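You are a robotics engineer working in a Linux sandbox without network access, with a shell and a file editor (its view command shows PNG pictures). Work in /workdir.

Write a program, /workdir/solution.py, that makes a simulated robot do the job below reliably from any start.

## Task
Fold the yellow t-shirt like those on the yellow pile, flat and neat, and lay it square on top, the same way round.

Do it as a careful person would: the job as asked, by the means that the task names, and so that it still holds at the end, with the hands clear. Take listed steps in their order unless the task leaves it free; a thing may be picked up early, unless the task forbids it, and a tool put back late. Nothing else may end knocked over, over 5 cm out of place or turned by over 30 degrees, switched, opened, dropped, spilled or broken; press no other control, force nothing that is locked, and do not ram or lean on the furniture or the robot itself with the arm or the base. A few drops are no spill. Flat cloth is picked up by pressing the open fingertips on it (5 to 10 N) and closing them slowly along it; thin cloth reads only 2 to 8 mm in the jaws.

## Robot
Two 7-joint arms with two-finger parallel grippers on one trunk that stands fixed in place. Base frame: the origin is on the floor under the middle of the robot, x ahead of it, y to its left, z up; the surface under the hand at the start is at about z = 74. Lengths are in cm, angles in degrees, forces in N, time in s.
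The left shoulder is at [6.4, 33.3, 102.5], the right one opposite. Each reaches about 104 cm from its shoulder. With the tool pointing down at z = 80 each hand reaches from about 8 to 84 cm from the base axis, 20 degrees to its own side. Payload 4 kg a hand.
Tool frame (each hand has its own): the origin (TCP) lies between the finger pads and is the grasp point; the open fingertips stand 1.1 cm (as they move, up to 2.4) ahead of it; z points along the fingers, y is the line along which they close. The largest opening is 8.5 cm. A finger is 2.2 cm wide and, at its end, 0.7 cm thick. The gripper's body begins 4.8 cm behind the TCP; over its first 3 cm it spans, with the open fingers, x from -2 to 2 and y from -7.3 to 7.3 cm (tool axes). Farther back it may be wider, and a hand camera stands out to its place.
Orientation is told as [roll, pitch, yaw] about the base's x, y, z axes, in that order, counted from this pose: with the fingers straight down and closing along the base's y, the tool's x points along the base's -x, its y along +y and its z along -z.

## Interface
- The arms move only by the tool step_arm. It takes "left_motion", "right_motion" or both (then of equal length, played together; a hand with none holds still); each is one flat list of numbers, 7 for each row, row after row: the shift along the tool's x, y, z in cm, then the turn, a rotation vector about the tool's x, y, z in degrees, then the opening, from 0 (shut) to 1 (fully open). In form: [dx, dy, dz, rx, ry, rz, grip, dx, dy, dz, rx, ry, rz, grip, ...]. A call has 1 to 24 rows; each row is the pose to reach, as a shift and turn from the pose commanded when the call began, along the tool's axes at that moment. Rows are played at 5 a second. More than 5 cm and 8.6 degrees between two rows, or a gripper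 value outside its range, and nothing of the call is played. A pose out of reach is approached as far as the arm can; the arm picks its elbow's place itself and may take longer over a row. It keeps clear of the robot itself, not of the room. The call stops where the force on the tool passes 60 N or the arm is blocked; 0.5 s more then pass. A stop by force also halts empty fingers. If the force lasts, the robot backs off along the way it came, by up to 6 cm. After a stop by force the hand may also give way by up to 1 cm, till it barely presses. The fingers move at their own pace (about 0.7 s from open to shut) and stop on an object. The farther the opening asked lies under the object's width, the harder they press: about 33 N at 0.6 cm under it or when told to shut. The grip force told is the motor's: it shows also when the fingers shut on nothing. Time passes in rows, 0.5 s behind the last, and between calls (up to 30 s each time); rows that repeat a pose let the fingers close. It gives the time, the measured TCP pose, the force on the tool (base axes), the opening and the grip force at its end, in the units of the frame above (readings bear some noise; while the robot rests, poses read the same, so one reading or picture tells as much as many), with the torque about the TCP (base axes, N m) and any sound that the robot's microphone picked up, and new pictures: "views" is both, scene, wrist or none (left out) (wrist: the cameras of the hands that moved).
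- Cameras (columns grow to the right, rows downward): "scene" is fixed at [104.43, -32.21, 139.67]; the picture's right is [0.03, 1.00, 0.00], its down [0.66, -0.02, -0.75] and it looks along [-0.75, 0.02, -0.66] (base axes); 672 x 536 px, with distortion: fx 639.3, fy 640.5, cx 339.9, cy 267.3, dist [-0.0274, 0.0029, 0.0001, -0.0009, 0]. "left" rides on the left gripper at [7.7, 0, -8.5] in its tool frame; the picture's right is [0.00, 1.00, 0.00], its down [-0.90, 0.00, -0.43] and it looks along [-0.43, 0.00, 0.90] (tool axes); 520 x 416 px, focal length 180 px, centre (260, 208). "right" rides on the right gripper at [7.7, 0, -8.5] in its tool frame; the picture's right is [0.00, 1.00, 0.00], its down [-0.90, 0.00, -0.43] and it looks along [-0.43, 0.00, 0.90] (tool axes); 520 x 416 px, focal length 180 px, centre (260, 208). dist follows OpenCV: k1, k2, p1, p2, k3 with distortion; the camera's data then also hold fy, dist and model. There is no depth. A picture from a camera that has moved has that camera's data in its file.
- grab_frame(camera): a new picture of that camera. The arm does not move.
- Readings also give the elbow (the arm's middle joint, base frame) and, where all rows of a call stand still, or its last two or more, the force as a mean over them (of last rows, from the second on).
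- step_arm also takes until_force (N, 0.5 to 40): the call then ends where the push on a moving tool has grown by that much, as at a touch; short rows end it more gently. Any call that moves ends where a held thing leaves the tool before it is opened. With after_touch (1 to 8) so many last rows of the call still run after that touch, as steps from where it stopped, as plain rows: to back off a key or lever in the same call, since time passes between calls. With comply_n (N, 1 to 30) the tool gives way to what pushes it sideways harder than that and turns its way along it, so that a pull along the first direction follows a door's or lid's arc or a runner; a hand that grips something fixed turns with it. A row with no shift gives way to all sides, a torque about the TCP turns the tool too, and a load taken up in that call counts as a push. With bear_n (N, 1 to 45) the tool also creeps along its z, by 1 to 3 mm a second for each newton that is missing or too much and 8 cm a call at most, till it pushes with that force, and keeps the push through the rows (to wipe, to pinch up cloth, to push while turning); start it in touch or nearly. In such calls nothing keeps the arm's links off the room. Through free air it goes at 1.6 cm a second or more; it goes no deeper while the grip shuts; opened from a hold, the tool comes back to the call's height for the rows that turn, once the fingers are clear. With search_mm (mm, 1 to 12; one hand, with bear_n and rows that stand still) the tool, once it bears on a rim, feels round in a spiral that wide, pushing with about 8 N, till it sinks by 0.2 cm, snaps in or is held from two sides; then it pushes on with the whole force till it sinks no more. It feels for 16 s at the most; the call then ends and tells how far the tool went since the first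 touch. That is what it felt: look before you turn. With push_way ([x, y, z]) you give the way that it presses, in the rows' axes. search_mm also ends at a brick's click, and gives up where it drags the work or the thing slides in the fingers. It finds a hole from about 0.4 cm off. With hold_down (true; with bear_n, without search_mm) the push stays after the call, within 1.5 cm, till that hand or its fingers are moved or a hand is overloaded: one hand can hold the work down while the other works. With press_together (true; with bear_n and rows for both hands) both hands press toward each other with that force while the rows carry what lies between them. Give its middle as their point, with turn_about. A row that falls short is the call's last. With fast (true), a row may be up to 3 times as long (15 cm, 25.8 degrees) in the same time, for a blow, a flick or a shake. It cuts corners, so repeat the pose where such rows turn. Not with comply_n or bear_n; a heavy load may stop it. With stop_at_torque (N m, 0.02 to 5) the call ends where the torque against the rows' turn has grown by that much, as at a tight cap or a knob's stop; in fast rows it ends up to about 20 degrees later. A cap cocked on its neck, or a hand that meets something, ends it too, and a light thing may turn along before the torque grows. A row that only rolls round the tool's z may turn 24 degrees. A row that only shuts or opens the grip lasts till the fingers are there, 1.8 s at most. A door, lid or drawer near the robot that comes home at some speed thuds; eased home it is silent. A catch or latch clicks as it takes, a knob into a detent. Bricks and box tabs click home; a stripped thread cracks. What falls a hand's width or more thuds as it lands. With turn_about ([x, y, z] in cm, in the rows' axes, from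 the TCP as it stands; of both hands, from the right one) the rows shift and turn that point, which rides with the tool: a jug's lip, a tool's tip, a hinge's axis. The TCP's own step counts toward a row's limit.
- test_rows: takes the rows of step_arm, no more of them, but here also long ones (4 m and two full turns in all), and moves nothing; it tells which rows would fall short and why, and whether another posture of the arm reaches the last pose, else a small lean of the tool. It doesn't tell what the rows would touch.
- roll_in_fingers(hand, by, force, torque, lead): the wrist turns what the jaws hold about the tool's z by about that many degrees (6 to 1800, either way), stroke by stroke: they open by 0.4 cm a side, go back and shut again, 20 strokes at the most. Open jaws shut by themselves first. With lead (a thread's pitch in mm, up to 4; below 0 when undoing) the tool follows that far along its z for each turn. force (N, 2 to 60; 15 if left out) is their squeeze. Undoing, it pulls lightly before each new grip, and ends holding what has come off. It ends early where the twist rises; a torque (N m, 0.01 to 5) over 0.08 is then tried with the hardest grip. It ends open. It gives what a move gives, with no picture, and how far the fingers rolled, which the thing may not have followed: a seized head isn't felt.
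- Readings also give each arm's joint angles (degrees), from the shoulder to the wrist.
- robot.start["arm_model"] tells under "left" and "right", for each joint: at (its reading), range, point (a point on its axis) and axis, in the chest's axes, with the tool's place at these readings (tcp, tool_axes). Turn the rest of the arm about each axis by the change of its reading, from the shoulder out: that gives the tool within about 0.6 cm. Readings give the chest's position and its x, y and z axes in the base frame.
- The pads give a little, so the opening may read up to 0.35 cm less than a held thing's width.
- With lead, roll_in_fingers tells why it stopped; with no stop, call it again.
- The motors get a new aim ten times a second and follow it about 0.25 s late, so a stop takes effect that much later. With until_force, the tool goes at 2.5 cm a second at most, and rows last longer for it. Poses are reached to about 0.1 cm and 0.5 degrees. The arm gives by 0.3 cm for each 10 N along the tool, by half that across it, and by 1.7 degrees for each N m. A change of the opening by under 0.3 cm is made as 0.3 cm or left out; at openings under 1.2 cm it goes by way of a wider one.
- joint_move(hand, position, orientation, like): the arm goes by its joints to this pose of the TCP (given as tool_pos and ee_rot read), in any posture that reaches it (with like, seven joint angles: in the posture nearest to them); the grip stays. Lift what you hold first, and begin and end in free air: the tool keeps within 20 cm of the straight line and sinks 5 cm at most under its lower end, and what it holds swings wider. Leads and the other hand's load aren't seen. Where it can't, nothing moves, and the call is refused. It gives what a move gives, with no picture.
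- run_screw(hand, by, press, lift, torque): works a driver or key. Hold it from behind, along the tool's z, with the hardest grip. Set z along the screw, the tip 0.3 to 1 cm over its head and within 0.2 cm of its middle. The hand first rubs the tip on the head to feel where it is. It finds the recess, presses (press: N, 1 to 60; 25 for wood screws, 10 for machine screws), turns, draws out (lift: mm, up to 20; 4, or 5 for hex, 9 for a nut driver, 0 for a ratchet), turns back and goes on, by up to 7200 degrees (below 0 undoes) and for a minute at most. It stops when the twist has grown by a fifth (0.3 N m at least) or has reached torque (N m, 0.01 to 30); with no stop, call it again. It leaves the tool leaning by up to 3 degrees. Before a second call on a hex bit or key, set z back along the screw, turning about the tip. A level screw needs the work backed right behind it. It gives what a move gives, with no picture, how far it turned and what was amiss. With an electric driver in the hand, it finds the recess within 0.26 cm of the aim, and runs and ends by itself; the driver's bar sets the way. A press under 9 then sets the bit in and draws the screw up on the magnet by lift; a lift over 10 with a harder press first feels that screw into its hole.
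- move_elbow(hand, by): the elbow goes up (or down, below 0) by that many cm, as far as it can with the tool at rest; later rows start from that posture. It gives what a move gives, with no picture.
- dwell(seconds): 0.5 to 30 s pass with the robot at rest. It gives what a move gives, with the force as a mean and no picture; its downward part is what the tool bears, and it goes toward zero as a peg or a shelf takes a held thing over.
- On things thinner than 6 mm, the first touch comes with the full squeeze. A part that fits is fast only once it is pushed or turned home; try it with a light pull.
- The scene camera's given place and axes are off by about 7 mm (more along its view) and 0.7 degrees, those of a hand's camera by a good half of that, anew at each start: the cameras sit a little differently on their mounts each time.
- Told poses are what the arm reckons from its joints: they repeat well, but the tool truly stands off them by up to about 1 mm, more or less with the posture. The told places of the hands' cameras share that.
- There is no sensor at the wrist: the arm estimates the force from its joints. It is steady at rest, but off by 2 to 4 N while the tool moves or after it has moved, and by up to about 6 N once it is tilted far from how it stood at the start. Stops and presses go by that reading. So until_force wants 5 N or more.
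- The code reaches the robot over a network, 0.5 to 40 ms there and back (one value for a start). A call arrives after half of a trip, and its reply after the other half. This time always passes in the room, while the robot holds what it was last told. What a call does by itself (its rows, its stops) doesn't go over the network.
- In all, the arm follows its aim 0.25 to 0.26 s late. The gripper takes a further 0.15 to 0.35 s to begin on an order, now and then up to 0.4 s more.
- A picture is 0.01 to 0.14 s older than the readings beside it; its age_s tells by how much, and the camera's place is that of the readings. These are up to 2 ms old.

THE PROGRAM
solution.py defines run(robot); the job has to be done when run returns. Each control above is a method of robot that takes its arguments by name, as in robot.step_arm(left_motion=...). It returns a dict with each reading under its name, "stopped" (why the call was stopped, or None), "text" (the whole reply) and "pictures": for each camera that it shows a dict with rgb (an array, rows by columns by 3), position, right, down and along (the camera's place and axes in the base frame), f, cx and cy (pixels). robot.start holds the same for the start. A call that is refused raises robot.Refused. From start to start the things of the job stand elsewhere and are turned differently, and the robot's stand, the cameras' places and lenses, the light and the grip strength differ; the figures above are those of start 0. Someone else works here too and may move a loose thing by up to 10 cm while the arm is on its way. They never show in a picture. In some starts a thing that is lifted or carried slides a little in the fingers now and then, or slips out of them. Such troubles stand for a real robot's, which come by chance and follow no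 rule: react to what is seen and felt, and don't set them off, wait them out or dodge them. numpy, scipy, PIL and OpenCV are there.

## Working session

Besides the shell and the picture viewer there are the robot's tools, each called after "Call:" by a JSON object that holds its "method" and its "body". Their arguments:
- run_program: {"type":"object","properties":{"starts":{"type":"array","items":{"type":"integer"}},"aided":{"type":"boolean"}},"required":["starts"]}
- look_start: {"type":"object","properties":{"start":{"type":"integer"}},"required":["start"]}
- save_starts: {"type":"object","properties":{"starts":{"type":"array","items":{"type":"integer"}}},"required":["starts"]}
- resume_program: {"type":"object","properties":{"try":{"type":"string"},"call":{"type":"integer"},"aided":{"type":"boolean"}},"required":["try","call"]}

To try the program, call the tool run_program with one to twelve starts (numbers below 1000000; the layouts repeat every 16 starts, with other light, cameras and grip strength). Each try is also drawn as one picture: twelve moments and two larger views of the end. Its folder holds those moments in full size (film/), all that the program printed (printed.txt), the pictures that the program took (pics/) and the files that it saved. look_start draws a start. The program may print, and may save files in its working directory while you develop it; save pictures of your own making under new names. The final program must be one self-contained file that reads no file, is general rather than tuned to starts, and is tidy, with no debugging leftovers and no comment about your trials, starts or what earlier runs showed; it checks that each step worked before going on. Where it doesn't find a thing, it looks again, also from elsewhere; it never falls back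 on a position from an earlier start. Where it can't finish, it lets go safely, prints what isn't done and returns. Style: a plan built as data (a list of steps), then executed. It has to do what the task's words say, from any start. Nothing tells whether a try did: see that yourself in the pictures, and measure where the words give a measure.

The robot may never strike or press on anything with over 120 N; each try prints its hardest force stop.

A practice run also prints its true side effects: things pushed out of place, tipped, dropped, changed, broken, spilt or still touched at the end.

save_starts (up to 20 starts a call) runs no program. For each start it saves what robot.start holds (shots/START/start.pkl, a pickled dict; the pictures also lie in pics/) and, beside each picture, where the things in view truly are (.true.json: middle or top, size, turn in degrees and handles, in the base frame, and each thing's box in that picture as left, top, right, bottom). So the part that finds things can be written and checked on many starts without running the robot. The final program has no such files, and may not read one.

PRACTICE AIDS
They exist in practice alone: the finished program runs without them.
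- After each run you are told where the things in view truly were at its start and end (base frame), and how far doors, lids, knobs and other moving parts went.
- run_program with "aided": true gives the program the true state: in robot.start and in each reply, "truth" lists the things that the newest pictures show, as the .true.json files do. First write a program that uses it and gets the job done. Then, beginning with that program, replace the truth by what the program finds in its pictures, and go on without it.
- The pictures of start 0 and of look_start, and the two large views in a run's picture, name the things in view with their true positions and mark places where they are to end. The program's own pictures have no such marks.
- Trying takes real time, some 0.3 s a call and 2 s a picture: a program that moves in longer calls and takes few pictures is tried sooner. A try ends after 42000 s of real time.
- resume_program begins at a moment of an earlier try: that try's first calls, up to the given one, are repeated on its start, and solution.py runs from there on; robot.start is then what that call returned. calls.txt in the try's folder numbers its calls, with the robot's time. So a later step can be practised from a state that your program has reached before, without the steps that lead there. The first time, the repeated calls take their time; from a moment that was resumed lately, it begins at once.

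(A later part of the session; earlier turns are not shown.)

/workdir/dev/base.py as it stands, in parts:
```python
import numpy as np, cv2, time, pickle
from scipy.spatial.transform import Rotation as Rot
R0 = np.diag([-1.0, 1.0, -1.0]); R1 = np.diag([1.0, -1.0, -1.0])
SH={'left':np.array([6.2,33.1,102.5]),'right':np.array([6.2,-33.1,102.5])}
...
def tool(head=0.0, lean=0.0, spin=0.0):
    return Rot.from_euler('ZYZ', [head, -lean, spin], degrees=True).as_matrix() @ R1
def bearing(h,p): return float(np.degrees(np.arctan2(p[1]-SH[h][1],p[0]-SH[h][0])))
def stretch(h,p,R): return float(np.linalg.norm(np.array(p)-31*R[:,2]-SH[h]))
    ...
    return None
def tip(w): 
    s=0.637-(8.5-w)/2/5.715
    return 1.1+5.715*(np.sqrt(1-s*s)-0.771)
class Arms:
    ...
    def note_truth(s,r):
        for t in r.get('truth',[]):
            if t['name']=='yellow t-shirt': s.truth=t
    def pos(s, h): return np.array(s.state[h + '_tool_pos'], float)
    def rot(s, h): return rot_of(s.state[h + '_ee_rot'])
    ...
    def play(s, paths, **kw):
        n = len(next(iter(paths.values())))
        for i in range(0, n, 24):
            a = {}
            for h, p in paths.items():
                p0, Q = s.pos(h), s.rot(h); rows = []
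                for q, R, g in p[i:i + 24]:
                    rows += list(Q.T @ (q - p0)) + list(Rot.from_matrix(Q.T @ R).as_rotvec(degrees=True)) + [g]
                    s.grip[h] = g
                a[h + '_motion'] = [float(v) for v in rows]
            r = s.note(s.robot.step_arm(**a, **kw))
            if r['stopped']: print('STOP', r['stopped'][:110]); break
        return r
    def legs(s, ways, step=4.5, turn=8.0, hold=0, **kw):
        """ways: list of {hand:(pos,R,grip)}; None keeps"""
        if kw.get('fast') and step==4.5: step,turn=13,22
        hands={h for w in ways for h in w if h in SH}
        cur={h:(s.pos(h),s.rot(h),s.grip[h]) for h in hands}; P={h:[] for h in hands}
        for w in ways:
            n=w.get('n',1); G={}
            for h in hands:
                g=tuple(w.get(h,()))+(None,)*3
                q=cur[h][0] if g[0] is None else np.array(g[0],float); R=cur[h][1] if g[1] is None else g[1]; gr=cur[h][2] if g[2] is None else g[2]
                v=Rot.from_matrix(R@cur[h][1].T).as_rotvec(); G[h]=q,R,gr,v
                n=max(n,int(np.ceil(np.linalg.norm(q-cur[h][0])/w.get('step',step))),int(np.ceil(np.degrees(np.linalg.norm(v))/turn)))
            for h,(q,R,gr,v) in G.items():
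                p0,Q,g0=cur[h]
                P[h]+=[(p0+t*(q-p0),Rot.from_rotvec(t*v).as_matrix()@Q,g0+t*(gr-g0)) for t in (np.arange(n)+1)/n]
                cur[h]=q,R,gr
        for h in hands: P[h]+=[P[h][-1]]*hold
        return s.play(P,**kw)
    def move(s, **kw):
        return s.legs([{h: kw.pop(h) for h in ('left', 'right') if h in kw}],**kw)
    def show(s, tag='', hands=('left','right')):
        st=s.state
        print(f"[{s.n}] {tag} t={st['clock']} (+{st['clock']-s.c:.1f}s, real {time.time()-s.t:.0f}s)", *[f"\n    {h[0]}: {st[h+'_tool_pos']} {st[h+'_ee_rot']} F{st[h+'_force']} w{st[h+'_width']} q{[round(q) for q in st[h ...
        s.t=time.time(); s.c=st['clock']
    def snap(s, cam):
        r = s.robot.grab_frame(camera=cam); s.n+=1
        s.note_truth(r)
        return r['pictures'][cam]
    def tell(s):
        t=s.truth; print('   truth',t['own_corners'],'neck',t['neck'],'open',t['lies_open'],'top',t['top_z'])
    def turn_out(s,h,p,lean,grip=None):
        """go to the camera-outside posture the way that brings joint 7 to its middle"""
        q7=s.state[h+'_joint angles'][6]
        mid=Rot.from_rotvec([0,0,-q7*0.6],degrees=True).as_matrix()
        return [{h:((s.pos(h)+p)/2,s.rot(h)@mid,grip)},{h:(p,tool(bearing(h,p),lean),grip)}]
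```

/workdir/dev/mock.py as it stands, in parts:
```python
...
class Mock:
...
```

View /workdir/pics/v.png

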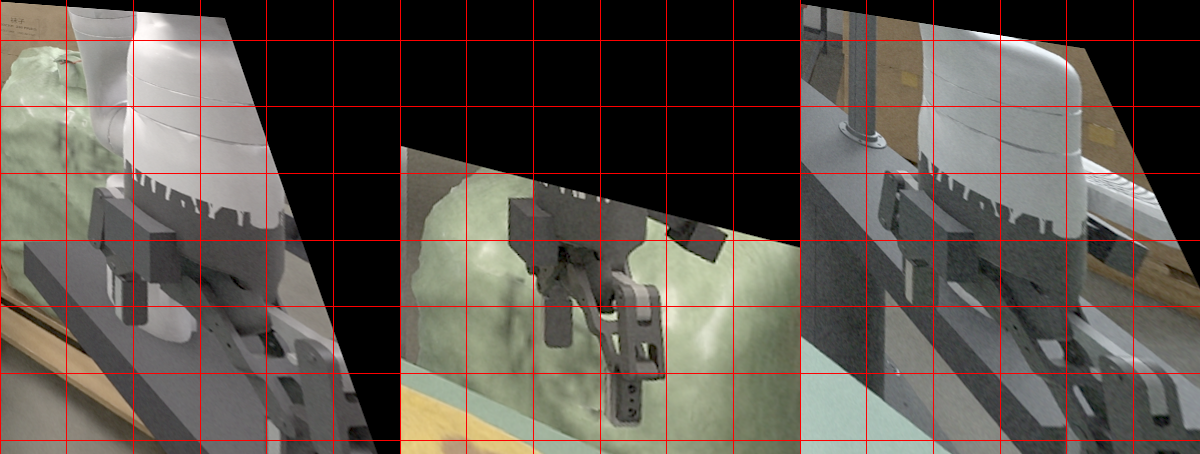

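```bash
cd /workdir
cat > dev/see.py <<'E'
TABLE_Z = 74.0
def project(cam, P):
    d = np.asarray(P, float) - cam['position']
    z = d @ cam['along']; z = np.where(z > 1, z, np.nan)
    x, y = d @ cam['right'] / z, d @ cam['down'] / z
    if 'dist' in cam:
        k1, k2, p1, p2, k3 = cam['dist']; r = x * x + y * y
        k = np.where(r < 1, 1 + k1 * r + k2 * r * r + k3 * r ** 3, np.nan)
        x, y = x * k + 2 * p1 * x * y + p2 * (r + 2 * x * x), y * k + p1 * (r + 2 * y * y) + 2 * p2 * x * y
    return np.nan_to_num(np.stack([cam['f'] * x + cam['cx'], cam.get('fy', cam['f']) * y + cam['cy']], -1), nan=-99.0)
def sample(cam, P, image=None):
    uv = project(cam, P).astype(np.float32)
    return cv2.remap(cam['rgb'] if image is None else image, uv[..., 0], uv[..., 1], cv2.INTER_LINEAR)
def channels(rgb):
    return cv2.GaussianBlur(rgb.astype(np.float32), (0, 0), 0.7).transpose(2, 0, 1)
def is_green(rgb):
    r, g, b = channels(rgb)
    return (g > 1.08 * r) & (g > 1.02 * b) & (g > 60) & (b > 0.88 * r)
def is_warm(rgb):
    r, g, b = channels(rgb)
    return (r > 0.97 * g) & (r - b > 0.3 * r) & (r > 35)
def is_yellow(rgb):
    r, g, b = channels(rgb)
    return (r > 0.97 * g) & (r - b > 0.45 * r) & (g - b > 0.55 * (r - b)) & (r > 45)
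def largest(mask):
    n, lab, st, _ = cv2.connectedComponentsWithStats(mask.astype(np.uint8))
    return lab == 1 + np.argmax(st[1:, 4]) if n > 1 else mask & False
def disc(r): return cv2.getStructuringElement(cv2.MORPH_ELLIPSE, (2 * r + 1, 2 * r + 1))
def opened(m, r): return cv2.morphologyEx(m.astype(np.uint8), cv2.MORPH_OPEN, disc(r)) > 0
def closed(m, r): return cv2.morphologyEx(m.astype(np.uint8), cv2.MORPH_CLOSE, disc(r)) > 0
def front_edge(cams):
    """unit vector into the table and the edge's distance from the base axis"""
    X, Y = np.meshgrid(np.arange(0, 130, 0.5), np.arange(-120, 100, 0.5), indexing='ij')
    P = np.stack([X, Y, np.full_like(X, TABLE_Z)], -1)
    top = largest(opened(np.any([sample(c, P, is_green(c['rgb']).astype(np.uint8)) > 0 for c in cams], 0), 3))
    rim = P[top & ~(cv2.erode(top.astype(np.uint8), disc(1)) > 0)][:, :2]
    best = (0,)
    for a in np.radians(np.arange(-80, 80, 0.25)):
        n = np.array([np.cos(a), np.sin(a)]); d = rim @ n; near = np.percentile(d, 3)
        best = max(best, ((np.abs(d - near - 0.5) < 0.8).sum(), a, near + 0.5))
    return np.array([np.cos(best[1]), np.sin(best[1])]), best[2]
class Table:
    """u runs along the front edge to the robot's right, v into the table"""
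    def __init__(s, n, d):
        s.v = np.r_[n, 0]; s.u = np.array([n[1], -n[0], 0]); s.o = s.v * d + [0, 0, TABLE_Z]
        s.o = s.o + s.u * ((SH['left'] - s.o) @ s.u)
    def at(s, u, v, z=0.0):
        u, v, z = np.broadcast_arrays(u, v, z)
        return s.o + u[..., None] * s.u + v[..., None] * s.v + z[..., None] * np.array([0, 0, 1.0])
    def uv(s, p): 
        d = np.asarray(p, float)[..., :2] - s.o[:2]
        return np.stack([d @ s.u[:2], d @ s.v[:2]], -1)
E
cat > dev/t1.py <<'E'
import json
exec(open('dev/base.py').read()); exec(open('dev/see.py').read())
tiles=[]
for s in range(16):
    d=pickle.load(open(f'shots/{s}/start.pkl','rb')); cams=list(d['pictures'].values())
    n,e=front_edge(cams); T=Table(n,e)
    tr=json.load(open(f'shots/{s}/pics/000_right.true.json'))['things']
    pile=[t for t in tr if t['name'].startswith('folded')][0]; sh=[t for t in tr if t['name']=='yellow t-shirt'][0]
    U,V=np.meshgrid(np.arange(-70,110,.5),np.arange(85,-10,-.5)); P=T.at(U,V)
    g=np.any([sample(c,P,is_green(c['rgb']).astype(np.uint8))>0 for c in cams],0)
    def blue(c):
        r,g,b=channels(c['rgb']); return ((b>1.5*r)&(b>1.25*g)&(b>50)).astype(np.uint8)
    bl=opened(np.any([sample(c,P,blue(c))>0 for c in cams],0),2)&(V>0)&(V<30)
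    row=g[np.abs(V[:,0]-2)<.3][0]; 
    print(s,'ang %.1f'%np.degrees(np.arctan2(n[1],n[0])),'L',T.uv(SH['left']).round(),'R',T.uv(SH['right']).round(),'table u',U[0][row].min(),U[0][row].max(),'tray u<',U[bl].max() if bl.any() else None,'heap',T.uv(sh['centre']).round(),'pile',T.uv(pile['centre']).round(),'rel yaw',round(pile['yaw']+90-np.degrees(np.arctan2(n[1],n[0]))))
E
python3 dev/t1.py
```

```text
0 ang -44.5 L [  0. -68.] R [ 47. -21.] table u -57.5 65.0 tray u< -32.0 heap [ 8. 24.] pile [37. 21.] rel yaw -18
1 ang -44.0 L [ -0. -68.] R [ 48. -22.] table u -51.5 57.0 tray u< -26.0 heap [ 8. 23.] pile [50. 31.] rel yaw -11
2 ang -42.2 L [ -0. -67.] R [ 49. -23.] table u -43.5 71.0 tray u< -23.5 heap [12. 17.] pile [51. 28.] rel yaw -36
3 ang -44.2 L [ -0. -68.] R [ 47. -22.] table u -51.5 74.5 tray u< -26.0 heap [14. 25.] pile [44. 36.] rel yaw -7
4 ang -44.2 L [  0. -73.] R [ 47. -27.] table u -52.0 75.5 tray u< -27.5 heap [16. 25.] pile [54. 34.] rel yaw 6
5 ang -44.2 L [  0. -72.] R [ 47. -26.] table u -46.5 80.0 tray u< -21.0 heap [21. 24.] pile [48. 24.] rel yaw 26
6 ang -44.2 L [  0. -68.] R [ 47. -22.] table u -58.0 69.0 tray u< -32.0 heap [11. 23.] pile [35. 30.] rel yaw 10
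7 ang -44.5 L [ -0. -74.] R [ 47. -27.] table u -54.5 63.5 tray u< -27.0 heap [11. 21.] pile [49. 24.] rel yaw -18
8 ang 0.2 L [  0. -43.] R [ 66. -44.] table u -49.0 80.5 tray u< -20.5 heap [13. 15.] pile [55. 21.] rel yaw -1
9 ang -43.8 L [  0. -72.] R [ 48. -27.] table u -45.0 81.5 tray u< -21.0 heap [15. 25.] pile [61. 34.] rel yaw 0
10 ang -0.5 L [  0. -43.] R [ 66. -42.] table u -28.5 103.0 tray u< -2.0 heap [39. 15.] pile [81. 19.] rel yaw -14
11 ang -44.0 L [ -0. -68.] R [ 48. -22.] table u -53.0 72.0 tray u< -31.0 heap [ 4. 16.] pile [48. 29.] rel yaw -30
12 ang -44.2 L [ -0. -73.] R [ 47. -26.] table u -45.5 62.0 tray u< -21.0 heap [12. 20.] pile [44. 31.] rel yaw -6
13 ang -45.2 L [  0. -67.] R [ 47. -20.] table u -56.5 57.5 tray u< -32.0 heap [10. 26.] pile [44. 35.] rel yaw 4
14 ang -45.2 L [  0. -72.] R [ 47. -25.] table u -49.0 74.5 tray u< -23.0 heap [21. 23.] pile [60. 26.] rel yaw 28
15 ang -44.2 L [  0. -68.] R [ 47. -22.] table u -69.5 71.0 tray u< -46.0 heap [-11.  18.] pile [20. 35.] rel yaw -32
```

```bash
cd /workdir && python3 - <<'E'
s=open('dev/base.py').read()
s=s.replace("import numpy as np, cv2, time, pickle","import numpy as np, cv2, time, pickle\nLOG=open('log.txt','w')\ndef log(*a): print(*a,file=LOG,flush=True)")
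s=s.replace("print('STOP'","log('STOP'").replace('print(f"[{s.n}]','log(f"[{s.n}]').replace("print('   truth'","log('   truth'")
s=s.replace("mid=Rot.from_rotvec([0,0,-q7*0.6]","m=s.robot.start['arm_model'][h]; sg=np.sign(np.dot(m['axis'][6],m['tool_axes'][2]))\n        mid=Rot.from_rotvec([0,0,-q7*0.6*sg]")
s=s.replace("        s.note_truth(r)\n        return r['pictures'][cam]","        s.note_truth(r); c=dict(r['pictures'][cam])\n        for k in ('position','right','down','along'): c[k]=np.array(c[k],float)\n        return c")
open('dev/base.py','w').write(s)
E
cat > dev/lib.py <<'E'
UP=np.array([0,0,1.0])
CAM=np.array([7.7,0,-8.5])
def reach_pose(h,p,least=0,most=100,head=None,lim=70.5):
    head=bearing(h,p) if head is None else head
    for l in range(least,most+1,1):
        if stretch(h,p,tool(head,l))<=lim: break
    return np.array(p,float),tool(head,l)
def down_view(h,target,height=46):
    head=bearing(h,target); d=np.array([np.cos(np.radians(head)),np.sin(np.radians(head)),0])
    for l in range(12,70,2):
        R=tool(head,l); p=target+UP*height-d*height*np.tan(np.radians(l-8))-R@CAM
        if stretch(h,p,R)<=69.5: break
    return p,R,1.0
def side_view(h,eye,target):
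    d=target-eye; head=np.degrees(np.arctan2(d[1],d[0])); l=np.degrees(np.arctan2(np.hypot(*d[:2]),-d[2]))+8
    R=tool(head,l); return eye-R@CAM,R,1.0
def lean_of(R): return np.arccos(-R[2,2])
def contact_tcp(p,R,w):
    """TCP that puts the fingertips' lowest edge on point p"""
    l=lean_of(R); x=R[:,0]*np.sign(R[2,0]+1e-9)
    return p-R[:,2]*tip(w)+x*1.1*min(1,l/0.1)
def pinch_pose(h,p,w,head=None):
    head=bearing(h,p) if head is None else head
    for l in range(0,56):
        R=tool(head,l); q=contact_tcp(p,R,w)
        if stretch(h,q+UP*5,R)<=71: break
    return q,R
def pile_box(p):
    c=np.array(p['centre']); a=np.radians(p['yaw']); x=np.array([np.cos(a),np.sin(a),0]); y=np.array([-x[1],x[0],0])
    return np.array([[*(c+i*11.5*x+j*13.5*y)[:2],z] for i in(-1,1) for j in(-1,1) for z in (74,81)])
class Job(Arms):
    def setup(s,T=None):
        st=s.robot.start
        s.T=T=Table(*front_edge(list(st['pictures'].values()))) if T is None else T
        s.pile=max([t for t in st['truth'] if t['name'].startswith('folded')],key=lambda t:t['centre'][2])
        s.uR=T.uv(pile_box(s.pile))[:,0].min(); s.uL=T.uv(s.truth['centre'])[0]-39
    def cloth(s,cam,res=.25):
        m=is_warm(cam['rgb']).astype(np.uint8)*255
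        uv=project(cam,pile_box(s.pile))
        if (uv>-99).all(): cv2.fillConvexPoly(m,cv2.convexHull(uv.astype(np.int32)),0)
        U,V=np.meshgrid(np.arange(s.uL-5,s.uR+12,res),np.arange(-1,60,res),indexing='ij')
        M=largest(opened(sample(cam,s.T.at(U,V,.5),m)>127,1))
        return np.c_[U[M],V[M]]
    def pinch(s,h,uv,w=4.0,rows=3,high=1.0,head=None,press=.2):
        p=s.T.at(*uv); q,R=pinch_pose(h,p,w,head)
        s.legs([{h:(q+UP*(7+high),R,w/8.5)},{h:(q+UP*(high+.5),),'step':4}],fast=True); 
        s.move(**{h:(q-UP*.8,R)},step=.5,until_force=6,); z=s.pos(h)[2]-q[2]
        F=s.state[h+'_force'][2]
        s.legs([{h:(s.pos(h)-UP*(press+.1),R,0),'n':rows}],hold=1)
        log(f'   pinch {h} at {np.round(uv,1)} lean {np.degrees(lean_of(R)):.0f} touch dz {z:.2f} F {F} -> {s.state[h+"_force"][2]} width {s.state[h+"_width"]} gf {s.state[h+"_grasp_force"]}')
    def shake(s,h,style):
        p=s.pos(h); R=s.rot(h)
        if style=='v': ways=[{h:(p+UP*dz,)} for dz in (4,-10,4,-10,4,-10,0,0,0)]
        elif style=='h': ways=[{h:(p+s.T.u*d,)} for d in (7,-7,7,-7,7,-7,0,0,0)]
        elif style=='v2': ways=[{h:(p+UP*dz,)} for dz in (4,-10,-24,-10,4,-10,-24,-10,0,0,0)]
        else: return
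        s.legs(ways,fast=True,step=14.8)
    def drop_of(s,cam,p):
        """how far the cloth hangs under p"""
        d=p-cam['position']; e=np.cross(UP,d); e/=np.linalg.norm(e)
        Aa,Z=np.meshgrid(np.arange(-16,16,.4),np.arange(0,p[2]-73,.4))
        M=sample(cam,p+Aa[...,None]*e-Z[...,None]*UP,is_yellow(cam['rgb']).astype(np.uint8)*255)>127
        M=largest(closed(opened(M,1),2))
        return float(Z[M].max()) if M.any() else 0.
E
cat > dev/e2.py <<'E'
def run(robot):
    J=Job(robot); J.setup(); T=J.T
    k=int(abs(robot.start['right_tool_pos'][0]*100+robot.start['left_tool_pos'][2]*100)+.5)
    KEY={(66.6,-37.1):0,(66.6,-35.8):1,(59.9,-32.5):2,(63.3,-42.4):3,(65.3,-46.4):4,(60.1,-48.2):5,(64.0,-38.3):6,(65.9,-41.1):7,(64.9,20.4):8,(66.3,-44.6):9,(63.4,-6.5):10,(63.8,-27.7):11,(64.1,-39.9):12,(64.3,-40.3):13,(58.0,-49.2):14,(75.0,-18.7):15}
    k=KEY[tuple(J.truth['centre'][:2])]
    w=[3.5,5.0][k%2]; rows=[2,5][k//2%2]; style=['v','h','v2'][k%3]; ang=[0,180,90,135,0,225,0,270,180,45,0,315,0,150,20,0][k]
    log('start',k,'w',w,'rows',rows,style,'ang',ang,'uL,uR',J.uL,J.uR)
    c=T.uv(J.truth['centre']); nk=T.uv(J.truth['neck'])-c; a=np.arctan2(nk[1],nk[0])+np.radians(ang); d=np.array([np.cos(a),np.sin(a)])
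    pr=down_view('right',T.at(c[0]+8,c[1])); L0=T.at(c[0]-32,-8,34); pl=side_view('left',L0,T.at(c[0]+12,20,25))
    wr=J.turn_out('right',pr[0],12); wl=J.turn_out('left',pl[0],40); wr[1]={'right':pr}; wl[1]={'left':pl}
    J.legs([{**x,**y} for x,y in zip(wr,wl)],fast=True); J.show('survey')
    P=J.cloth(J.snap('right')); J.snap('left')
    g=P[np.argmax(P@d)]; g=g-(g-c)/np.linalg.norm(g-c)*1.8
    J.pinch('right',g,w,rows,2.5); J.show('pinched',['right'])
    H=reach_pose('right',T.at(c[0]+8,18,64),65)
    J.legs([{'right':(J.pos('right')+UP*12,)},{'right':H,'step':8}],fast=True); J.show('lifted',['right'])
    l=J.drop_of(J.snap('left'),J.pos('right')); log('   drop',l); J.tell()
    J.shake('right',style); J.show('shaken',['right'])
    l=J.drop_of(J.snap('left'),J.pos('right')); log('   drop',l); J.tell(); l=np.clip(l,25,60)
    # tail to the left hand
    u0=J.uL+14
    a1=reach_pose('right',T.at(u0,13,l+1),60); a2=reach_pose('right',T.at(u0+34,13,max(l-24,8)),30)
    lv=side_view('left',T.at(u0-8,-22,38),T.at(u0,13,0))
    J.legs([{'right':a1,'left':lv},{'right':a2}]); J.show('laid')
    P=J.cloth(J.snap('left')); J.tell()
    g=P[np.argmin(P[:,0])]; near=P[np.linalg.norm(P-g,axis=1)<5].mean(0); g=g+(near-g)/np.linalg.norm(near-g)*1.6
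    J.pinch('left',g,w,rows,1.2); J.snap('left')
    J.move(right=(None,None,.6)); J.show('swapped')
    R0_=T.at(J.uR+14,-2,38); pr=side_view('right',R0_,T.at(c[0]-8,16,25))
    H=reach_pose('left',T.at(c[0]-8,13,64),65)
    J.legs([{'left':(J.pos('left')+UP*8,),'right':(J.pos('right')+UP*10+T.u*8,)},{'left':H,'right':pr,'step':8}],fast=True); J.show('lifted')
    l=J.drop_of(J.snap('right'),J.pos('left')); log('   drop',l); J.tell()
    J.shake('left',style); J.show('shaken',['left'])
    l=J.drop_of(J.snap('right'),J.pos('left')); log('   drop',l); J.tell(); l=np.clip(l,25,60)
    u0=min(J.uR-10,J.uL+48)
    a1=reach_pose('left',T.at(u0,13,l+1),60); a2=reach_pose('left',T.at(u0-34,13,max(l-24,8)),40)
    rv=side_view('right',T.at(u0+22,-2,40),T.at(u0,13,0))
    J.legs([{'left':a1,'right':rv},{'left':a2}]); J.show('laid')
    P=J.cloth(J.snap('right')); J.tell()
    g=P[np.argmax(P[:,0])]; near=P[np.linalg.norm(P-g,axis=1)<5].mean(0); g=g+(near-g)/np.linalg.norm(near-g)*1.6
    J.pinch('right',g,w,rows,1.2); J.snap('right'); J.show('both')
    span=l-5; uL=J.uL+3; du=min(span,J.uR-3-uL); dv=np.sqrt(span**2-du**2)
    def both(v,z,least): return {'left':reach_pose('left',T.at(uL,v,z),least),'right':reach_pose('right',T.at(uL+du,v+dv,z),least)}
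    J.legs([both(14,42,50)]); J.show('spread'); J.snap('scene'); J.snap('left'); J.snap('right'); J.tell()
    J.legs([both(14,z,50) for z in (46,34,46,34,42,42)],fast=True,step=14.8); J.snap('scene'); J.tell()
    J.legs([both(21,32,60),both(2,5,30)]); J.move(left=(None,None,.6),right=(None,None,.6)); J.show('down')
    J.legs([{h:(J.pos(h)+UP*10,) for h in SH},{'right':down_view('right',T.at(c[0]-3,22)),'left':pl}],fast=True); J.snap('right'); J.snap('left'); J.tell(); J.show('end')
E
cat > dev/mockrun.py <<'E'
import sys,runpy,os,numpy as np,cv2
sys.path.insert(0,'/workdir/dev'); from mock import Mock
os.makedirs('/tmp/mr',exist_ok=True); os.chdir('/tmp/mr')
class World:
    def __init__(s,m): s.c=np.array([t for t in m.start['truth'] if t['name']=='yellow t-shirt'][0]['centre'])
    def step(s,m): pass
    def render(s,cam):
        x,y=np.meshgrid((np.arange(520)-260)/180.5,(np.arange(416)-208)/180.5)
        d=cam['along']+x[...,None]*cam['right']+y[...,None]*cam['down']; t=(74-cam['position'][2])/np.minimum(d[...,2],-1e-3)
        P=cam['position']+t[...,None]*d; im=np.zeros((416,520,3),np.uint8)+np.uint8([120,160,135])
        im[np.linalg.norm(P-s.c,axis=-1)<10]=(200,160,50); return im
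for k in map(int,sys.argv[1:]):
    m=Mock(k); m.world=World(m); runpy.run_path('/workdir/solution.py')['run'](m); print(k,'time',round(m.t),'calls',m.calls,'short',m.short,'gap',round(m.mingap))
E
cat dev/base.py dev/see.py dev/lib.py dev/e2.py > solution.py; sed -i 's/l=np.clip(l,25,60)/l=np.clip(l,25,60) if l<60 and l>5 else 55/' solution.py; python3 dev/mockrun.py 1 2 3 4 7 8 9 10 11 13 14 15
```

```text
  MOCK: right row 4/16 short by 0.6 cm 1 deg at [ 26. -42. 103.] q=[  2. -43.  65. 145. -23.  43.  91.]
  MOCK: right row 8/11 short by 2.9 cm 3 deg at [ 47. -36.  89.] q=[-11.  17.  -8. 145.  -4. -26.   7.]
1 time 38 calls 38 short 2 gap 15
  MOCK: right row 6/8 short by 1.2 cm 1 deg at [ 34. -43. 107.] q=[ 26. -51.  69. 145. -33.  25.  91.]
  MOCK: right row 9/11 short by 1.6 cm 2 deg at [ 47. -32.  86.] q=[  3.  23.   2. 145.   3. -27.  -1.]
2 time 43 calls 38 short 2 gap 20
  MOCK: right row 6/8 short by 2.7 cm 3 deg at [ 33. -44. 106.] q=[ 22. -51.  65. 145. -29.  21.  84.]
  MOCK: right row 7/11 short by 1.3 cm 1 deg at [ 48. -39.  93.] q=[-11.  12.  -3. 145.   1. -23.   2.]
3 time 41 calls 38 short 2 gap 21
  MOCK: right row 7/11 short by 1.6 cm 2 deg at [ 46. -47.  93.] q=[-18.  12.   3. 145.   4. -24.  -2.]
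  MOCK: left row 3/5 short by 0.0 cm 8 deg at [ 71. -10. 101.] q=[ -11.   93. -114.   74.  -90.  -45.  175.]
4 time 41 calls 38 short 2 gap 24
  MOCK: left row 4/9 short by 0.6 cm 1 deg at [ 60.  -5. 104.] q=[ 35.  63.   1.   2.  -1. 116.  61.]
  MOCK: right row 9/11 short by 2.1 cm 2 deg at [ 46. -41.  86.] q=[-11.  23.   2. 145.   3. -27.  -1.]
7 time 42 calls 38 short 2 gap 22
8 time 43 calls 38 short 0 gap 19
  MOCK: right row 8/11 short by 3.3 cm 3 deg at [ 45. -44.  89.] q=[-15.  17.   2. 145.   3. -26.  -1.]
9 time 41 calls 38 short 1 gap 23
  MOCK: left row 9/9 short by 0.0 cm 13 deg at [ 46.  19. 100.] q=[-41.  47. -18. 141. -96.  76. 175.]
  MOCK: left row 1/18 short by 2.5 cm 2 deg at [ 43.  20. 100.] q=[-41.  41. -13. 145. -99.  76. 175.]
  MOCK: left row 3/5 short by 1.0 cm 1 deg at [48. 24. 95.] q=[-58.  35. -55. 145.  32. -32.  13.]
10 time 39 calls 38 short 3 gap 27
  MOCK: right row 6/8 short by 3.3 cm 3 deg at [ 35. -41. 107.] q=[ 28. -47.  70. 145. -48.  24. 107.]
11 time 44 calls 38 short 1 gap 20
  MOCK: right row 6/8 short by 2.6 cm 2 deg at [ 31. -43. 107.] q=[ 17. -53.  66. 145. -28.  28.  87.]
  MOCK: right row 7/11 short by 0.9 cm 1 deg at [ 48. -36.  93.] q=[ -7.  12.  -3. 145.   1. -23.   2.]
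13 time 40 calls 38 short 2 gap 21
  MOCK: right row 5/11 short by 1.8 cm 2 deg at [ 43. -54.  99.] q=[  68.  -17.   88.  145.  139.   27. -134.]
14 time 43 calls 38 short 1 gap 23
  MOCK: left row 8/9 short by 6.5 cm 12 deg at [ 74.  13. 101.] q=[ -5.  88. -28.   2. -46. 113.  85.]
  MOCK: right row 7/8 short by 9.6 cm 10 deg at [ 50. -23. 105.] q=[   1.    7.    0.  145. -160.   56.  173.]
  MOCK: left row 6/6 short by 21.4 cm 26 deg at [ 77.  14. 100.] q=[  6.  96. -74.   2. -18. 117.  84.]
15 time 44 calls 38 short 3 gap 19/workdir/solution.py:152: RuntimeWarning: invalid value encountered in arccos
  def lean_of(R): return np.arccos(-R[2,2])
```

```bash
cd /workdir && python3 - <<'E'
s=open('dev/e2.py').read()
s=s.replace("lv=side_view('left',T.at(u0-8,-22,38),T.at(u0,13,0))","lv=down_view('left',T.at(u0-6,13),36)")
s=s.replace("rv=side_view('right',T.at(u0+22,-2,40),T.at(u0,13,0))","rv=down_view('right',T.at(u0+6,13),36)")
s=s.replace("R0_=T.at(J.uR+14,-2,38)","R0_=T.at(c[0]+32,24,38)")
s=s.replace("L0=T.at(c[0]-32,-8,34)","L0=T.at(c[0]-30,0,36)")
s=s.replace("J.legs([{**x,**y} for x,y in zip(wr,wl)],fast=True)","J.legs([{**x,**y} for x,y in zip(wr,wl)],fast=True,free=True)")
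s=s.replace("'right':down_view('right',T.at(c[0]-3,22)),'left':pl}],fast=True)","'right':down_view('right',T.at(c[0]+3,22)),'left':down_view('left',T.at(c[0]-25,22),40)}],fast=True,free=True)")
s=s.replace('l=np.clip(l,25,60)','l=np.clip(l,25,60) if l<63 and l>5 else 55')
open('dev/e2.py','w').write(s)
s=open('dev/base.py').read()
s=s.replace("def legs(s, ways, step=4.5, turn=8.0, hold=0, **kw):","def legs(s, ways, step=4.5, turn=8.0, hold=0, free=False, **kw):")
s=s.replace("""                P[h]+=[(p0+t*(q-p0),Rot.from_rotvec(t*v).as_matrix()@Q,g0+t*(gr-g0)) for t in (np.arange(n)+1)/n]
""","""                for t in (np.arange(n)+1)/n:
                    Rt=Rot.from_rotvec(t*v).as_matrix()@Q; pt=p0+t*(q-p0)
                    if free: pt=pt+31*(Rt[:,2]-(1-t)*Q[:,2]-t*R[:,2])
                    P[h].append((pt,Rt,float(np.clip(g0+t*(gr-g0),0,1))))
""")
s=s.replace("if kw.get('fast') and step==4.5: step,turn=13,22","if kw.get('fast') and step==4.5: step,turn=(11 if free else 13),22")
open('dev/base.py','w').write(s)
s=open('dev/lib.py').read()
s=s.replace("np.arccos(-R[2,2])","np.arccos(np.clip(-R[2,2],-1,1))")
open('dev/lib.py','w').write(s)
E
cat dev/base.py dev/see.py dev/lib.py dev/e2.py > solution.py; python3 dev/mockrun.py 1 2 3 4 7 8 9 10 11 12 13 14
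```

```text
  MOCK: left row 4/8 short by 4.4 cm 5 deg at [ 61.  -5. 104.] q=[ 34.  66.   7.   2.  -7. 117.  61.]
  MOCK: right row 7/11 short by 0.9 cm 1 deg at [ 48. -38.  92.] q=[ -2.  12.   6. 145.   6. -23.  -4.]
1 time 40 calls 38 short 2 gap 17
  MOCK: right row 7/11 short by 3.4 cm 3 deg at [ 47. -39.  92.] q=[ -8.  11.   2. 145.   4. -24.  -1.]
2 time 45 calls 38 short 1 gap 17
  MOCK: right row 9/11 short by 0.7 cm 1 deg at [ 46. -44.  86.] q=[-17.  23.  -1. 145.   0. -26.   1.]
3 time 44 calls 38 short 1 gap 17
  MOCK: right row 7/11 short by 1.7 cm 2 deg at [ 46. -47.  93.] q=[-17.  12.   4. 145.   4. -24.  -2.]
4 time 42 calls 38 short 1 gap 15
  MOCK: left row 2/8 short by 1.1 cm 1 deg at [ 58.  -6. 107.] q=[ 37.  62.  -3.   2.   3. 117. 101.]
  MOCK: right row 9/11 short by 2.1 cm 2 deg at [ 46. -41.  86.] q=[-10.  23.   2. 145.   3. -27.  -1.]
7 time 44 calls 38 short 2 gap 16
8 time 44 calls 38 short 0 gap 12
  MOCK: right row 7/11 short by 0.5 cm 0 deg at [ 47. -45.  93.] q=[-13.  12.   5. 145.   6. -23.  -3.]
9 time 43 calls 38 short 1 gap 16
  MOCK: right row 8/8 short by 12.3 cm 23 deg at [ 71. -32. 103.] q=[-15.  95. -38.   2. -49. 117.  77.]
10 time 45 calls 38 short 1 gap 16
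  MOCK: left row 9/9 short by 8.1 cm 15 deg at [ 71.  -3. 102.] q=[  8.  94. -34.   2. -53. 108.  83.]
  MOCK: right row 10/11 short by 1.6 cm 2 deg at [ 46. -30.  82.] q=[  6.  28.   3. 145.   3. -29.  -2.]
11 time 46 calls 38 short 2 gap 17
  MOCK: left row 8/8 short by 3.9 cm 6 deg at [ 68. -12. 102.] q=[ 14.  90. -40.   2. -45.  98.  88.]
  MOCK: right row 8/11 short by 1.5 cm 1 deg at [ 47. -43.  89.] q=[-11.  17.   4. 145.   5. -25.  -2.]
12 time 43 calls 38 short 2 gap 16
  MOCK: right row 5/11 short by 0.6 cm 1 deg at [ 48. -43.  99.] q=[ -9.   2.   6. 145.   4. -20.  -2.]
13 time 41 calls 38 short 1 gap 17
  MOCK: right row 6/11 short by 4.0 cm 4 deg at [ 42. -53.  96.] q=[-27.   4.   3. 145.   4. -22.  -2.]
14 time 45 calls 38 short 1 gap 14
```

```bash
cd /workdir && python3 - <<'E'
s=open('dev/base.py').read()
a=s.index("    def legs("); b=s.index("    def move(")
s=s[:a]+'''    def legs(s, ways, step=None, hold=0, free=False, **kw):
        """ways: list of {hand:(pos,R,grip)}; None keeps"""
        step=step or (14.5 if kw.get('fast') else 4.8); turn=24 if kw.get('fast') else 8.0
        hands={h for w in ways for h in w if h in SH}
        cur={h:(s.pos(h),s.rot(h),s.grip[h]) for h in hands}; P={h:[] for h in hands}
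        for w in ways:
            ts=np.linspace(0,1,41); F={}; cost=np.full(40,w.get('n',1)/40*.999)
            for h in hands:
                g=tuple(w.get(h,()))+(None,)*3; p0,Q,g0=cur[h]
                q=p0 if g[0] is None else np.array(g[0],float); R=Q if g[1] is None else g[1]; gr=g0 if g[2] is None else g[2]
                v=Rot.from_matrix(R@Q.T).as_rotvec()
                Rs=Rot.from_matrix([Q]+[ease(h,p0+t*(q-p0),Rot.from_rotvec(t*v).as_matrix()@Q) for t in ts[1:]])
                cost=np.maximum(cost,np.maximum(np.linalg.norm(q-p0)/40/w.get('step',step),np.degrees((Rs[1:]*Rs[:-1].inv()).magnitude())/turn))
                F[h]=p0,q,Slerp(ts,Rs),g0,gr; cur[h]=q,Rs[-1].as_matrix(),gr
            cum=np.r_[0,np.cumsum(cost)]; n=int(np.ceil(cum[-1]))
            for t in np.clip(np.interp(np.arange(1,n+1)/n*cum[-1],cum,ts),0,1):
                for h,(p0,q,S,g0,gr) in F.items(): P[h].append((p0+t*(q-p0),S(t).as_matrix(),float(np.clip(g0+t*(gr-g0),0,1))))
        for h in hands: P[h]+=[P[h][-1]]*hold
        return s.play(P,**kw)
'''+s[b:]
s=s.replace("import Rotation as Rot","import Rotation as Rot, Slerp")
s=s.replace("def tip(w)",'''def strain(h,p,Z):
    """>0 where the arm cannot hold the tool at p along Z (n,3)"""
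    w=np.asarray(p)-31*Z-SH[h]; d=np.linalg.norm(w,axis=-1)
    a=np.arctan2(w[...,2],np.hypot(w[...,0],w[...,1]))-np.arccos(np.clip((d*d+31.4**2-42.1**2)/(2*d*31.4),-1,1))
    b=np.arctan2(w[...,1],w[...,0]); fore=np.stack([np.cos(a)*np.cos(b),np.cos(a)*np.sin(b),np.sin(a)],-1)
    bend=np.degrees(np.arccos(np.clip((fore*Z).sum(-1),-1,1)))
    return np.maximum(np.maximum(d-71.8,29-d),(bend-111)/3)
def ease(h,p,R):
    if strain(h,p,R[:,2])<=0: return R
    b=np.radians(bearing(h,p)); angs=np.arange(-90,90,.25)
    Q=Rot.from_rotvec(np.outer(angs,[np.sin(b),-np.cos(b),0]),degrees=True)
    i=np.argmin(np.maximum(strain(h,p,Q.apply(R[:,2])),0)*1000+np.abs(angs))
    return Q[i].as_matrix()@R
def tip(w)''')
open('dev/base.py','w').write(s)
E
cat dev/base.py dev/see.py dev/lib.py dev/e2.py > solution.py; python3 dev/mockrun.py 1 2 3 4 7 8 9 10 11 12 13 14
```

```text
1 time 42 calls 38 short 0 gap 17
2 time 44 calls 38 short 0 gap 17
3 time 43 calls 38 short 0 gap 17
4 time 42 calls 38 short 0 gap 15
  MOCK: left row 9/9 short by 8.6 cm 13 deg at [ 69. -12. 102.] q=[ 16.  95. -46.   2. -45. 100. 102.]
7 time 44 calls 38 short 1 gap 16
8 time 43 calls 38 short 0 gap 12
9 time 42 calls 38 short 0 gap 16
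10 time 45 calls 39 short 0 gap 16
  MOCK: left row 10/10 short by 4.8 cm 8 deg at [ 71.  -3. 102.] q=[  6.  93. -38.   2. -53. 104. 114.]
11 time 46 calls 39 short 1 gap 17
  MOCK: left row 9/9 short by 1.1 cm 2 deg at [ 68. -12. 102.] q=[ 12.  91. -42.   2. -47.  95. 107.]
12 time 43 calls 38 short 1 gap 16
13 time 42 calls 38 short 0 gap 17
14 time 45 calls 38 short 0 gap 14
```

```bash
cd /workdir && python3 - <<'E'
s=open('dev/lib.py').read()
a=s.index("def side_view"); b=s.index("def lean_of")
s=s[:a]+'''def side_view(h,eye,target):
    back=(SH[h]-eye)*[1,1,0]; back/=np.linalg.norm(back)
    for k in range(0,40):
        d=target-(eye+k*back); head=np.degrees(np.arctan2(d[1],d[0])); l=np.degrees(np.arctan2(np.hypot(*d[:2]),-d[2]))+8
        R=tool(head,l); p=eye+k*back-R@CAM
        if stretch(h,p,R)<68: break
    return p,R,1.0
'''+s[b:]
open('dev/lib.py','w').write(s)
E
cat dev/base.py dev/see.py dev/lib.py dev/e2.py > solution.py; python3 dev/mockrun.py 1 2 3 4 7 8 9 10 11 12 13 14
```

```text
1 time 42 calls 38 short 0 gap 17
2 time 44 calls 38 short 0 gap 17
3 time 43 calls 38 short 0 gap 17
4 time 42 calls 38 short 0 gap 15
7 time 43 calls 38 short 0 gap 16
8 time 43 calls 38 short 0 gap 12
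9 time 42 calls 38 short 0 gap 16
10 time 44 calls 38 short 0 gap 16
11 time 44 calls 38 short 0 gap 17
12 time 42 calls 38 short 0 gap 16
13 time 42 calls 38 short 0 gap 17
14 time 45 calls 38 short 0 gap 14
```

Call:
{"method": "run_program", "body": {"starts": [1,2,3,4,7,8,9,10,11,12,13,14], "aided": true}}

```text
start 1: the program ran to its end; ended at 70 s after 38 calls; force stops 0; side effects: none; picture: runs/004_start1/film.png
truly, at the start (base frame, cm): yellow t-shirt middle [66.6, -35.8, 76.6], its own corners (two of the hem, then the upper outer ends) [[67.6, -37.4, 74.1], [68.5, -30.8, 74.1], [69.1, -26.6, 74.5], [67.1, -45.7, 74.1]], the middle of its top edge [73.8, -26.8, 74.1], 24% lying open; folded yellow t-shirt middle [42.7, -72.1, 79.2], turned -145.0 degrees; folded yellow t-shirt middle [42.7, -72.6, 75.0], turned -146.0 degrees
truly, at the end (base frame, cm): yellow t-shirt middle [65.2, -14.9, 73.8], its own corners (two of the hem, then the upper outer ends) [[68.6, -39.3, 74.3], [83.2, -16.5, 74.2], [76.6, 6.4, 71.4], [44.9, -26.3, 70.4]], the middle of its top edge [62.7, -12.0, 74.2], 65% lying open; returns tray middle [99.7, -5.0, 77.5], turned -131.0 degrees

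start 2: the program ran to its end; ended at 89 s after 38 calls; force stops 0; side effects: none; picture: runs/004_start2/film.png
truly, at the start (base frame, cm): yellow t-shirt middle [59.9, -32.5, 76.6], its own corners (two of the hem, then the upper outer ends) [[61.1, -34.0, 74.1], [61.3, -27.3, 74.1], [61.4, -23.1, 74.5], [61.4, -42.3, 74.1]], the middle of its top edge [66.1, -22.9, 74.1], 24% lying open; folded yellow t-shirt middle [42.4, -68.7, 79.2], turned -168.0 degrees; folded yellow t-shirt middle [42.5, -69.3, 77.1], turned -167.0 degrees; folded yellow t-shirt middle [42.9, -68.6, 75.0], turned -170.0 degrees
truly, at the end (base frame, cm): yellow t-shirt middle [53.8, -42.7, 76.2], its own corners (two of the hem, then the upper outer ends) [[52.4, -36.8, 74.2], [39.8, -36.8, 74.2], [62.3, -40.4, 75.6], [54.8, -50.6, 74.1]], the middle of its top edge [55.5, -44.2, 74.1], 25% lying open; returns tray middle [99.7, -5.0, 77.5], turned -131.0 degrees

start 3: the program ran to its end; ended at 63 s after 38 calls; force stops 2, the hardest at 265 N; side effects: none; picture: runs/004_start3/film.png
truly, at the start (base frame, cm): yellow t-shirt middle [63.3, -42.4, 76.6], its own corners (two of the hem, then the upper outer ends) [[64.6, -43.8, 74.1], [64.2, -37.1, 74.1], [63.9, -32.9, 74.5], [65.8, -52.0, 74.1]], the middle of its top edge [68.6, -32.2, 74.1], 24% lying open; folded yellow t-shirt middle [50.3, -70.9, 79.2], turned -141.0 degrees; folded yellow t-shirt middle [50.5, -72.1, 77.1], turned -140.0 degrees; folded yellow t-shirt middle [50.3, -71.4, 75.0], turned -143.0 degrees
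truly, at the end (base frame, cm): yellow t-shirt middle [54.5, -51.5, 76.6], its own corners (two of the hem, then the upper outer ends) [[50.4, -54.8, 74.2], [46.6, -56.1, 76.0], [49.4, -53.1, 74.1], [55.9, -44.0, 74.1]], the middle of its top edge [45.0, -46.4, 76.2], 22% lying open; folded yellow t-shirt middle [51.7, -70.4, 79.2], turned -143.0 degrees; returns tray middle [99.7, -4.9, 77.5], turned -131.0 degrees; folded yellow t-shirt middle [50.8, -71.4, 77.1], turned -143.0 degrees

start 4: the program ran to its end; ended at 67 s after 38 calls; force stops 0; side effects: none; picture: runs/004_start4/film.png
truly, at the start (base frame, cm): yellow t-shirt middle [65.3, -46.4, 76.6], its own corners (two of the hem, then the upper outer ends) [[65.8, -48.2, 74.1], [68.7, -42.2, 74.1], [70.5, -38.4, 74.5], [62.8, -56.0, 74.1]], the middle of its top edge [74.9, -40.0, 74.1], 24% lying open; folded yellow t-shirt middle [45.0, -80.5, 79.2], turned -128.0 degrees; folded yellow t-shirt middle [46.2, -81.0, 77.1], turned -127.0 degrees; folded yellow t-shirt middle [46.0, -80.3, 75.0], turned -130.0 degrees
truly, at the end (base frame, cm): yellow t-shirt middle [61.5, -26.6, 75.3], its own corners (two of the hem, then the upper outer ends) [[77.8, -5.7, 74.3], [71.4, -25.6, 74.2], [42.5, -38.3, 75.0], [51.7, -26.6, 74.5]], the middle of its top edge [57.4, -43.4, 74.3], 39% lying open

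start 7: the program ran to its end; ended at 70 s after 38 calls; force stops 0; side effects: none; picture: runs/004_start7/film.png
truly, at the start (base frame, cm): yellow t-shirt middle [65.9, -41.1, 76.6], its own corners (two of the hem, then the upper outer ends) [[66.7, -42.8, 74.1], [68.5, -36.4, 74.1], [69.7, -32.3, 74.5], [65.1, -51.0, 74.1]], the middle of its top edge [74.3, -33.2, 74.1], 24% lying open; folded yellow t-shirt middle [41.8, -70.6, 79.2], turned -152.0 degrees; folded yellow t-shirt middle [41.8, -71.8, 77.1], turned -151.0 degrees; folded yellow t-shirt middle [42.1, -70.8, 75.0], turned -153.0 degrees
truly, at the end (base frame, cm): yellow t-shirt middle [60.2, -21.9, 75.6], its own corners (two of the hem, then the upper outer ends) [[52.3, -35.4, 74.2], [54.4, -23.2, 74.1], [78.6, -2.0, 74.3], [50.2, -34.5, 74.1]], the middle of its top edge [65.5, -18.4, 74.2], 27% lying open; returns tray middle [103.2, -8.5, 77.5], turned -131.0 degrees; folded yellow t-shirt middle [41.8, -70.6, 79.2], turned -152.0 degrees

start 8: the program ran to its end; ended at 63 s after 38 calls; force stops 0; side effects: none; picture: runs/004_start8/film.png
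truly, at the start (base frame, cm): yellow t-shirt middle [64.9, 20.4, 76.6], its own corners (two of the hem, then the upper outer ends) [[66.7, 19.7, 74.1], [63.6, 25.6, 74.1], [61.7, 29.4, 74.5], [71.0, 12.6, 74.1]], the middle of its top edge [65.6, 31.9, 74.1], 24% lying open; folded yellow t-shirt middle [70.5, -21.8, 79.2], turned -91.0 degrees; folded yellow t-shirt middle [71.6, -22.0, 77.1], turned -90.0 degrees; folded yellow t-shirt middle [70.9, -21.7, 75.0], turned -93.0 degrees
truly, at the end (base frame, cm): yellow t-shirt middle [54.9, 30.6, 75.6], its own corners (two of the hem, then the upper outer ends) [[56.9, 15.0, 74.7], [64.6, 28.9, 74.2], [52.3, 57.8, 75.0], [53.9, 13.9, 76.1]], the middle of its top edge [55.5, 36.2, 74.2], 38% lying open; returns tray middle [74.0, 67.0, 77.5], turned -86.0 degrees; folded yellow t-shirt middle [70.5, -21.8, 79.2], turned -91.0 degrees

start 9: the program ran to its end; ended at 62 s after 38 calls; force stops 0; side effects: none; picture: runs/004_start9/film.png
truly, at the start (base frame, cm): yellow t-shirt middle [66.3, -44.6, 76.6], its own corners (two of the hem, then the upper outer ends) [[66.5, -46.5, 74.1], [70.3, -41.0, 74.1], [72.6, -37.5, 74.5], [62.4, -53.7, 74.1]], the middle of its top edge [76.7, -39.8, 74.1], 24% lying open; folded yellow t-shirt middle [41.1, -84.2, 79.2], turned -134.0 degrees; folded yellow t-shirt middle [41.9, -85.1, 77.1], turned -133.0 degrees; folded yellow t-shirt middle [41.6, -84.3, 75.0], turned -136.0 degrees
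truly, at the end (base frame, cm): yellow t-shirt middle [61.2, -24.8, 74.9], its own corners (two of the hem, then the upper outer ends) [[75.7, -1.3, 72.5], [72.6, -24.3, 74.2], [41.2, -35.7, 73.7], [77.6, -33.3, 74.7]], the middle of its top edge [53.0, -39.2, 74.8], 48% lying open; returns tray middle [99.7, -12.0, 77.5], turned -131.0 degrees

start 10: the program ran to its end; ended at 68 s after 38 calls; force stops 0; side effects: none; picture: runs/004_start10/film.png
truly, at the start (base frame, cm): yellow t-shirt middle [63.4, -6.5, 76.6], its own corners (two of the hem, then the upper outer ends) [[65.2, -7.0, 74.1], [61.5, -1.5, 74.1], [59.1, 2.0, 74.5], [70.4, -13.5, 74.1]], the middle of its top edge [62.7, 5.0, 74.1], 24% lying open; folded yellow t-shirt middle [67.7, -48.5, 79.2], turned -105.0 degrees; folded yellow t-shirt middle [68.5, -49.4, 77.1], turned -104.0 degrees; folded yellow t-shirt middle [68.0, -48.6, 75.0], turned -106.0 degrees
truly, at the end (base frame, cm): yellow t-shirt middle [54.5, -10.5, 75.7], its own corners (two of the hem, then the upper outer ends) [[56.8, 8.2, 74.2], [61.0, 2.5, 74.2], [60.0, -27.2, 74.1], [58.4, -3.1, 74.1]], the middle of its top edge [55.3, -24.3, 74.2], 32% lying open; returns tray middle [74.0, 47.0, 77.5], turned -86.0 degrees

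start 11: the program ran to its end; ended at 69 s after 38 calls; force stops 0; side effects: wj tee on the floor; picture: runs/004_start11/film.png
truly, at the start (base frame, cm): yellow t-shirt middle [63.8, -27.7, 76.6], its own corners (two of the hem, then the upper outer ends) [[64.4, -29.5, 74.1], [66.7, -23.2, 74.1], [68.1, -19.2, 74.5], [62.2, -37.5, 74.1]], the middle of its top edge [72.7, -20.4, 74.1], 24% lying open; folded yellow t-shirt middle [42.6, -68.3, 79.2], turned -164.0 degrees; folded yellow t-shirt middle [42.8, -68.9, 77.1], turned -163.0 degrees; folded yellow t-shirt middle [43.1, -68.1, 75.0], turned -165.0 degrees
truly, at the end (base frame, cm): returns tray middle [103.2, -1.4, 77.5], turned -131.0 degrees

start 12: the program ran to its end; ended at 67 s after 38 calls; force stops 0; side effects: none; picture: runs/004_start12/film.png
truly, at the start (base frame, cm): yellow t-shirt middle [64.1, -39.9, 76.6], its own corners (two of the hem, then the upper outer ends) [[65.3, -41.4, 74.1], [65.4, -34.7, 74.1], [65.5, -30.5, 74.5], [65.8, -49.7, 74.1]], the middle of its top edge [70.2, -30.2, 74.1], 24% lying open; folded yellow t-shirt middle [49.7, -71.1, 79.2], turned -140.0 degrees; folded yellow t-shirt middle [50.0, -72.2, 77.1], turned -139.0 degrees; folded yellow t-shirt middle [49.8, -71.5, 75.0], turned -142.0 degrees
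truly, at the end (base frame, cm): yellow t-shirt middle [66.3, -26.6, 75.0], its own corners (two of the hem, then the upper outer ends) [[78.3, -2.5, 74.5], [70.0, -21.7, 74.2], [42.6, -34.0, 74.0], [80.0, -27.3, 74.1]], the middle of its top edge [64.0, -44.3, 74.2], 61% lying open; returns tray middle [99.7, -12.0, 77.5], turned -131.0 degrees; folded yellow t-shirt middle [49.7, -71.1, 79.2], turned -140.0 degrees; folded yellow t-shirt middle [50.0, -72.2, 77.1], turned -139.0 degrees

start 13: the program ran to its end; ended at 67 s after 38 calls; force stops 0; side effects: none; picture: runs/004_start13/film.png
truly, at the start (base frame, cm): yellow t-shirt middle [64.3, -40.3, 76.6], its own corners (two of the hem, then the upper outer ends) [[64.3, -42.2, 74.1], [68.4, -36.9, 74.1], [70.9, -33.5, 74.5], [59.9, -49.2, 74.1]], the middle of its top edge [74.9, -36.0, 74.1], 24% lying open; folded yellow t-shirt middle [46.8, -70.9, 79.2], turned -131.0 degrees; folded yellow t-shirt middle [47.9, -71.6, 77.1], turned -130.0 degrees; folded yellow t-shirt middle [47.6, -70.9, 75.0], turned -132.0 degrees
truly, at the end (base frame, cm): yellow t-shirt middle [46.7, -34.6, 77.2], its own corners (two of the hem, then the upper outer ends) [[49.2, -38.3, 77.1], [42.9, -35.0, 74.2], [54.0, -41.2, 74.1], [55.6, -44.8, 74.1]], the middle of its top edge [49.0, -30.6, 74.5], 17% lying open; folded yellow t-shirt middle [46.8, -70.9, 79.2], turned -131.0 degrees

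start 14: the program ran to its end; ended at 83 s after 38 calls; force stops 0; side effects: none; picture: runs/004_start14/film.png
truly, at the start (base frame, cm): yellow t-shirt middle [58.0, -49.2, 76.6], its own corners (two of the hem, then the upper outer ends) [[58.2, -51.1, 74.1], [62.0, -45.6, 74.1], [64.3, -42.1, 74.5], [54.2, -58.3, 74.1]], the middle of its top edge [68.4, -44.3, 74.1], 24% lying open; folded yellow t-shirt middle [32.3, -78.6, 79.2], turned -107.0 degrees; folded yellow t-shirt middle [32.9, -79.3, 77.1], turned -105.0 degrees; folded yellow t-shirt middle [32.5, -78.7, 75.0], turned -108.0 degrees
truly, at the end (base frame, cm): yellow t-shirt middle [78.2, -18.9, 76.9], its own corners (two of the hem, then the upper outer ends) [[68.9, -8.4, 73.0], [79.5, -14.5, 78.8], [73.9, -14.5, 74.1], [85.3, -15.9, 74.1]], the middle of its top edge [76.2, -25.8, 74.2], 18% lying open
```

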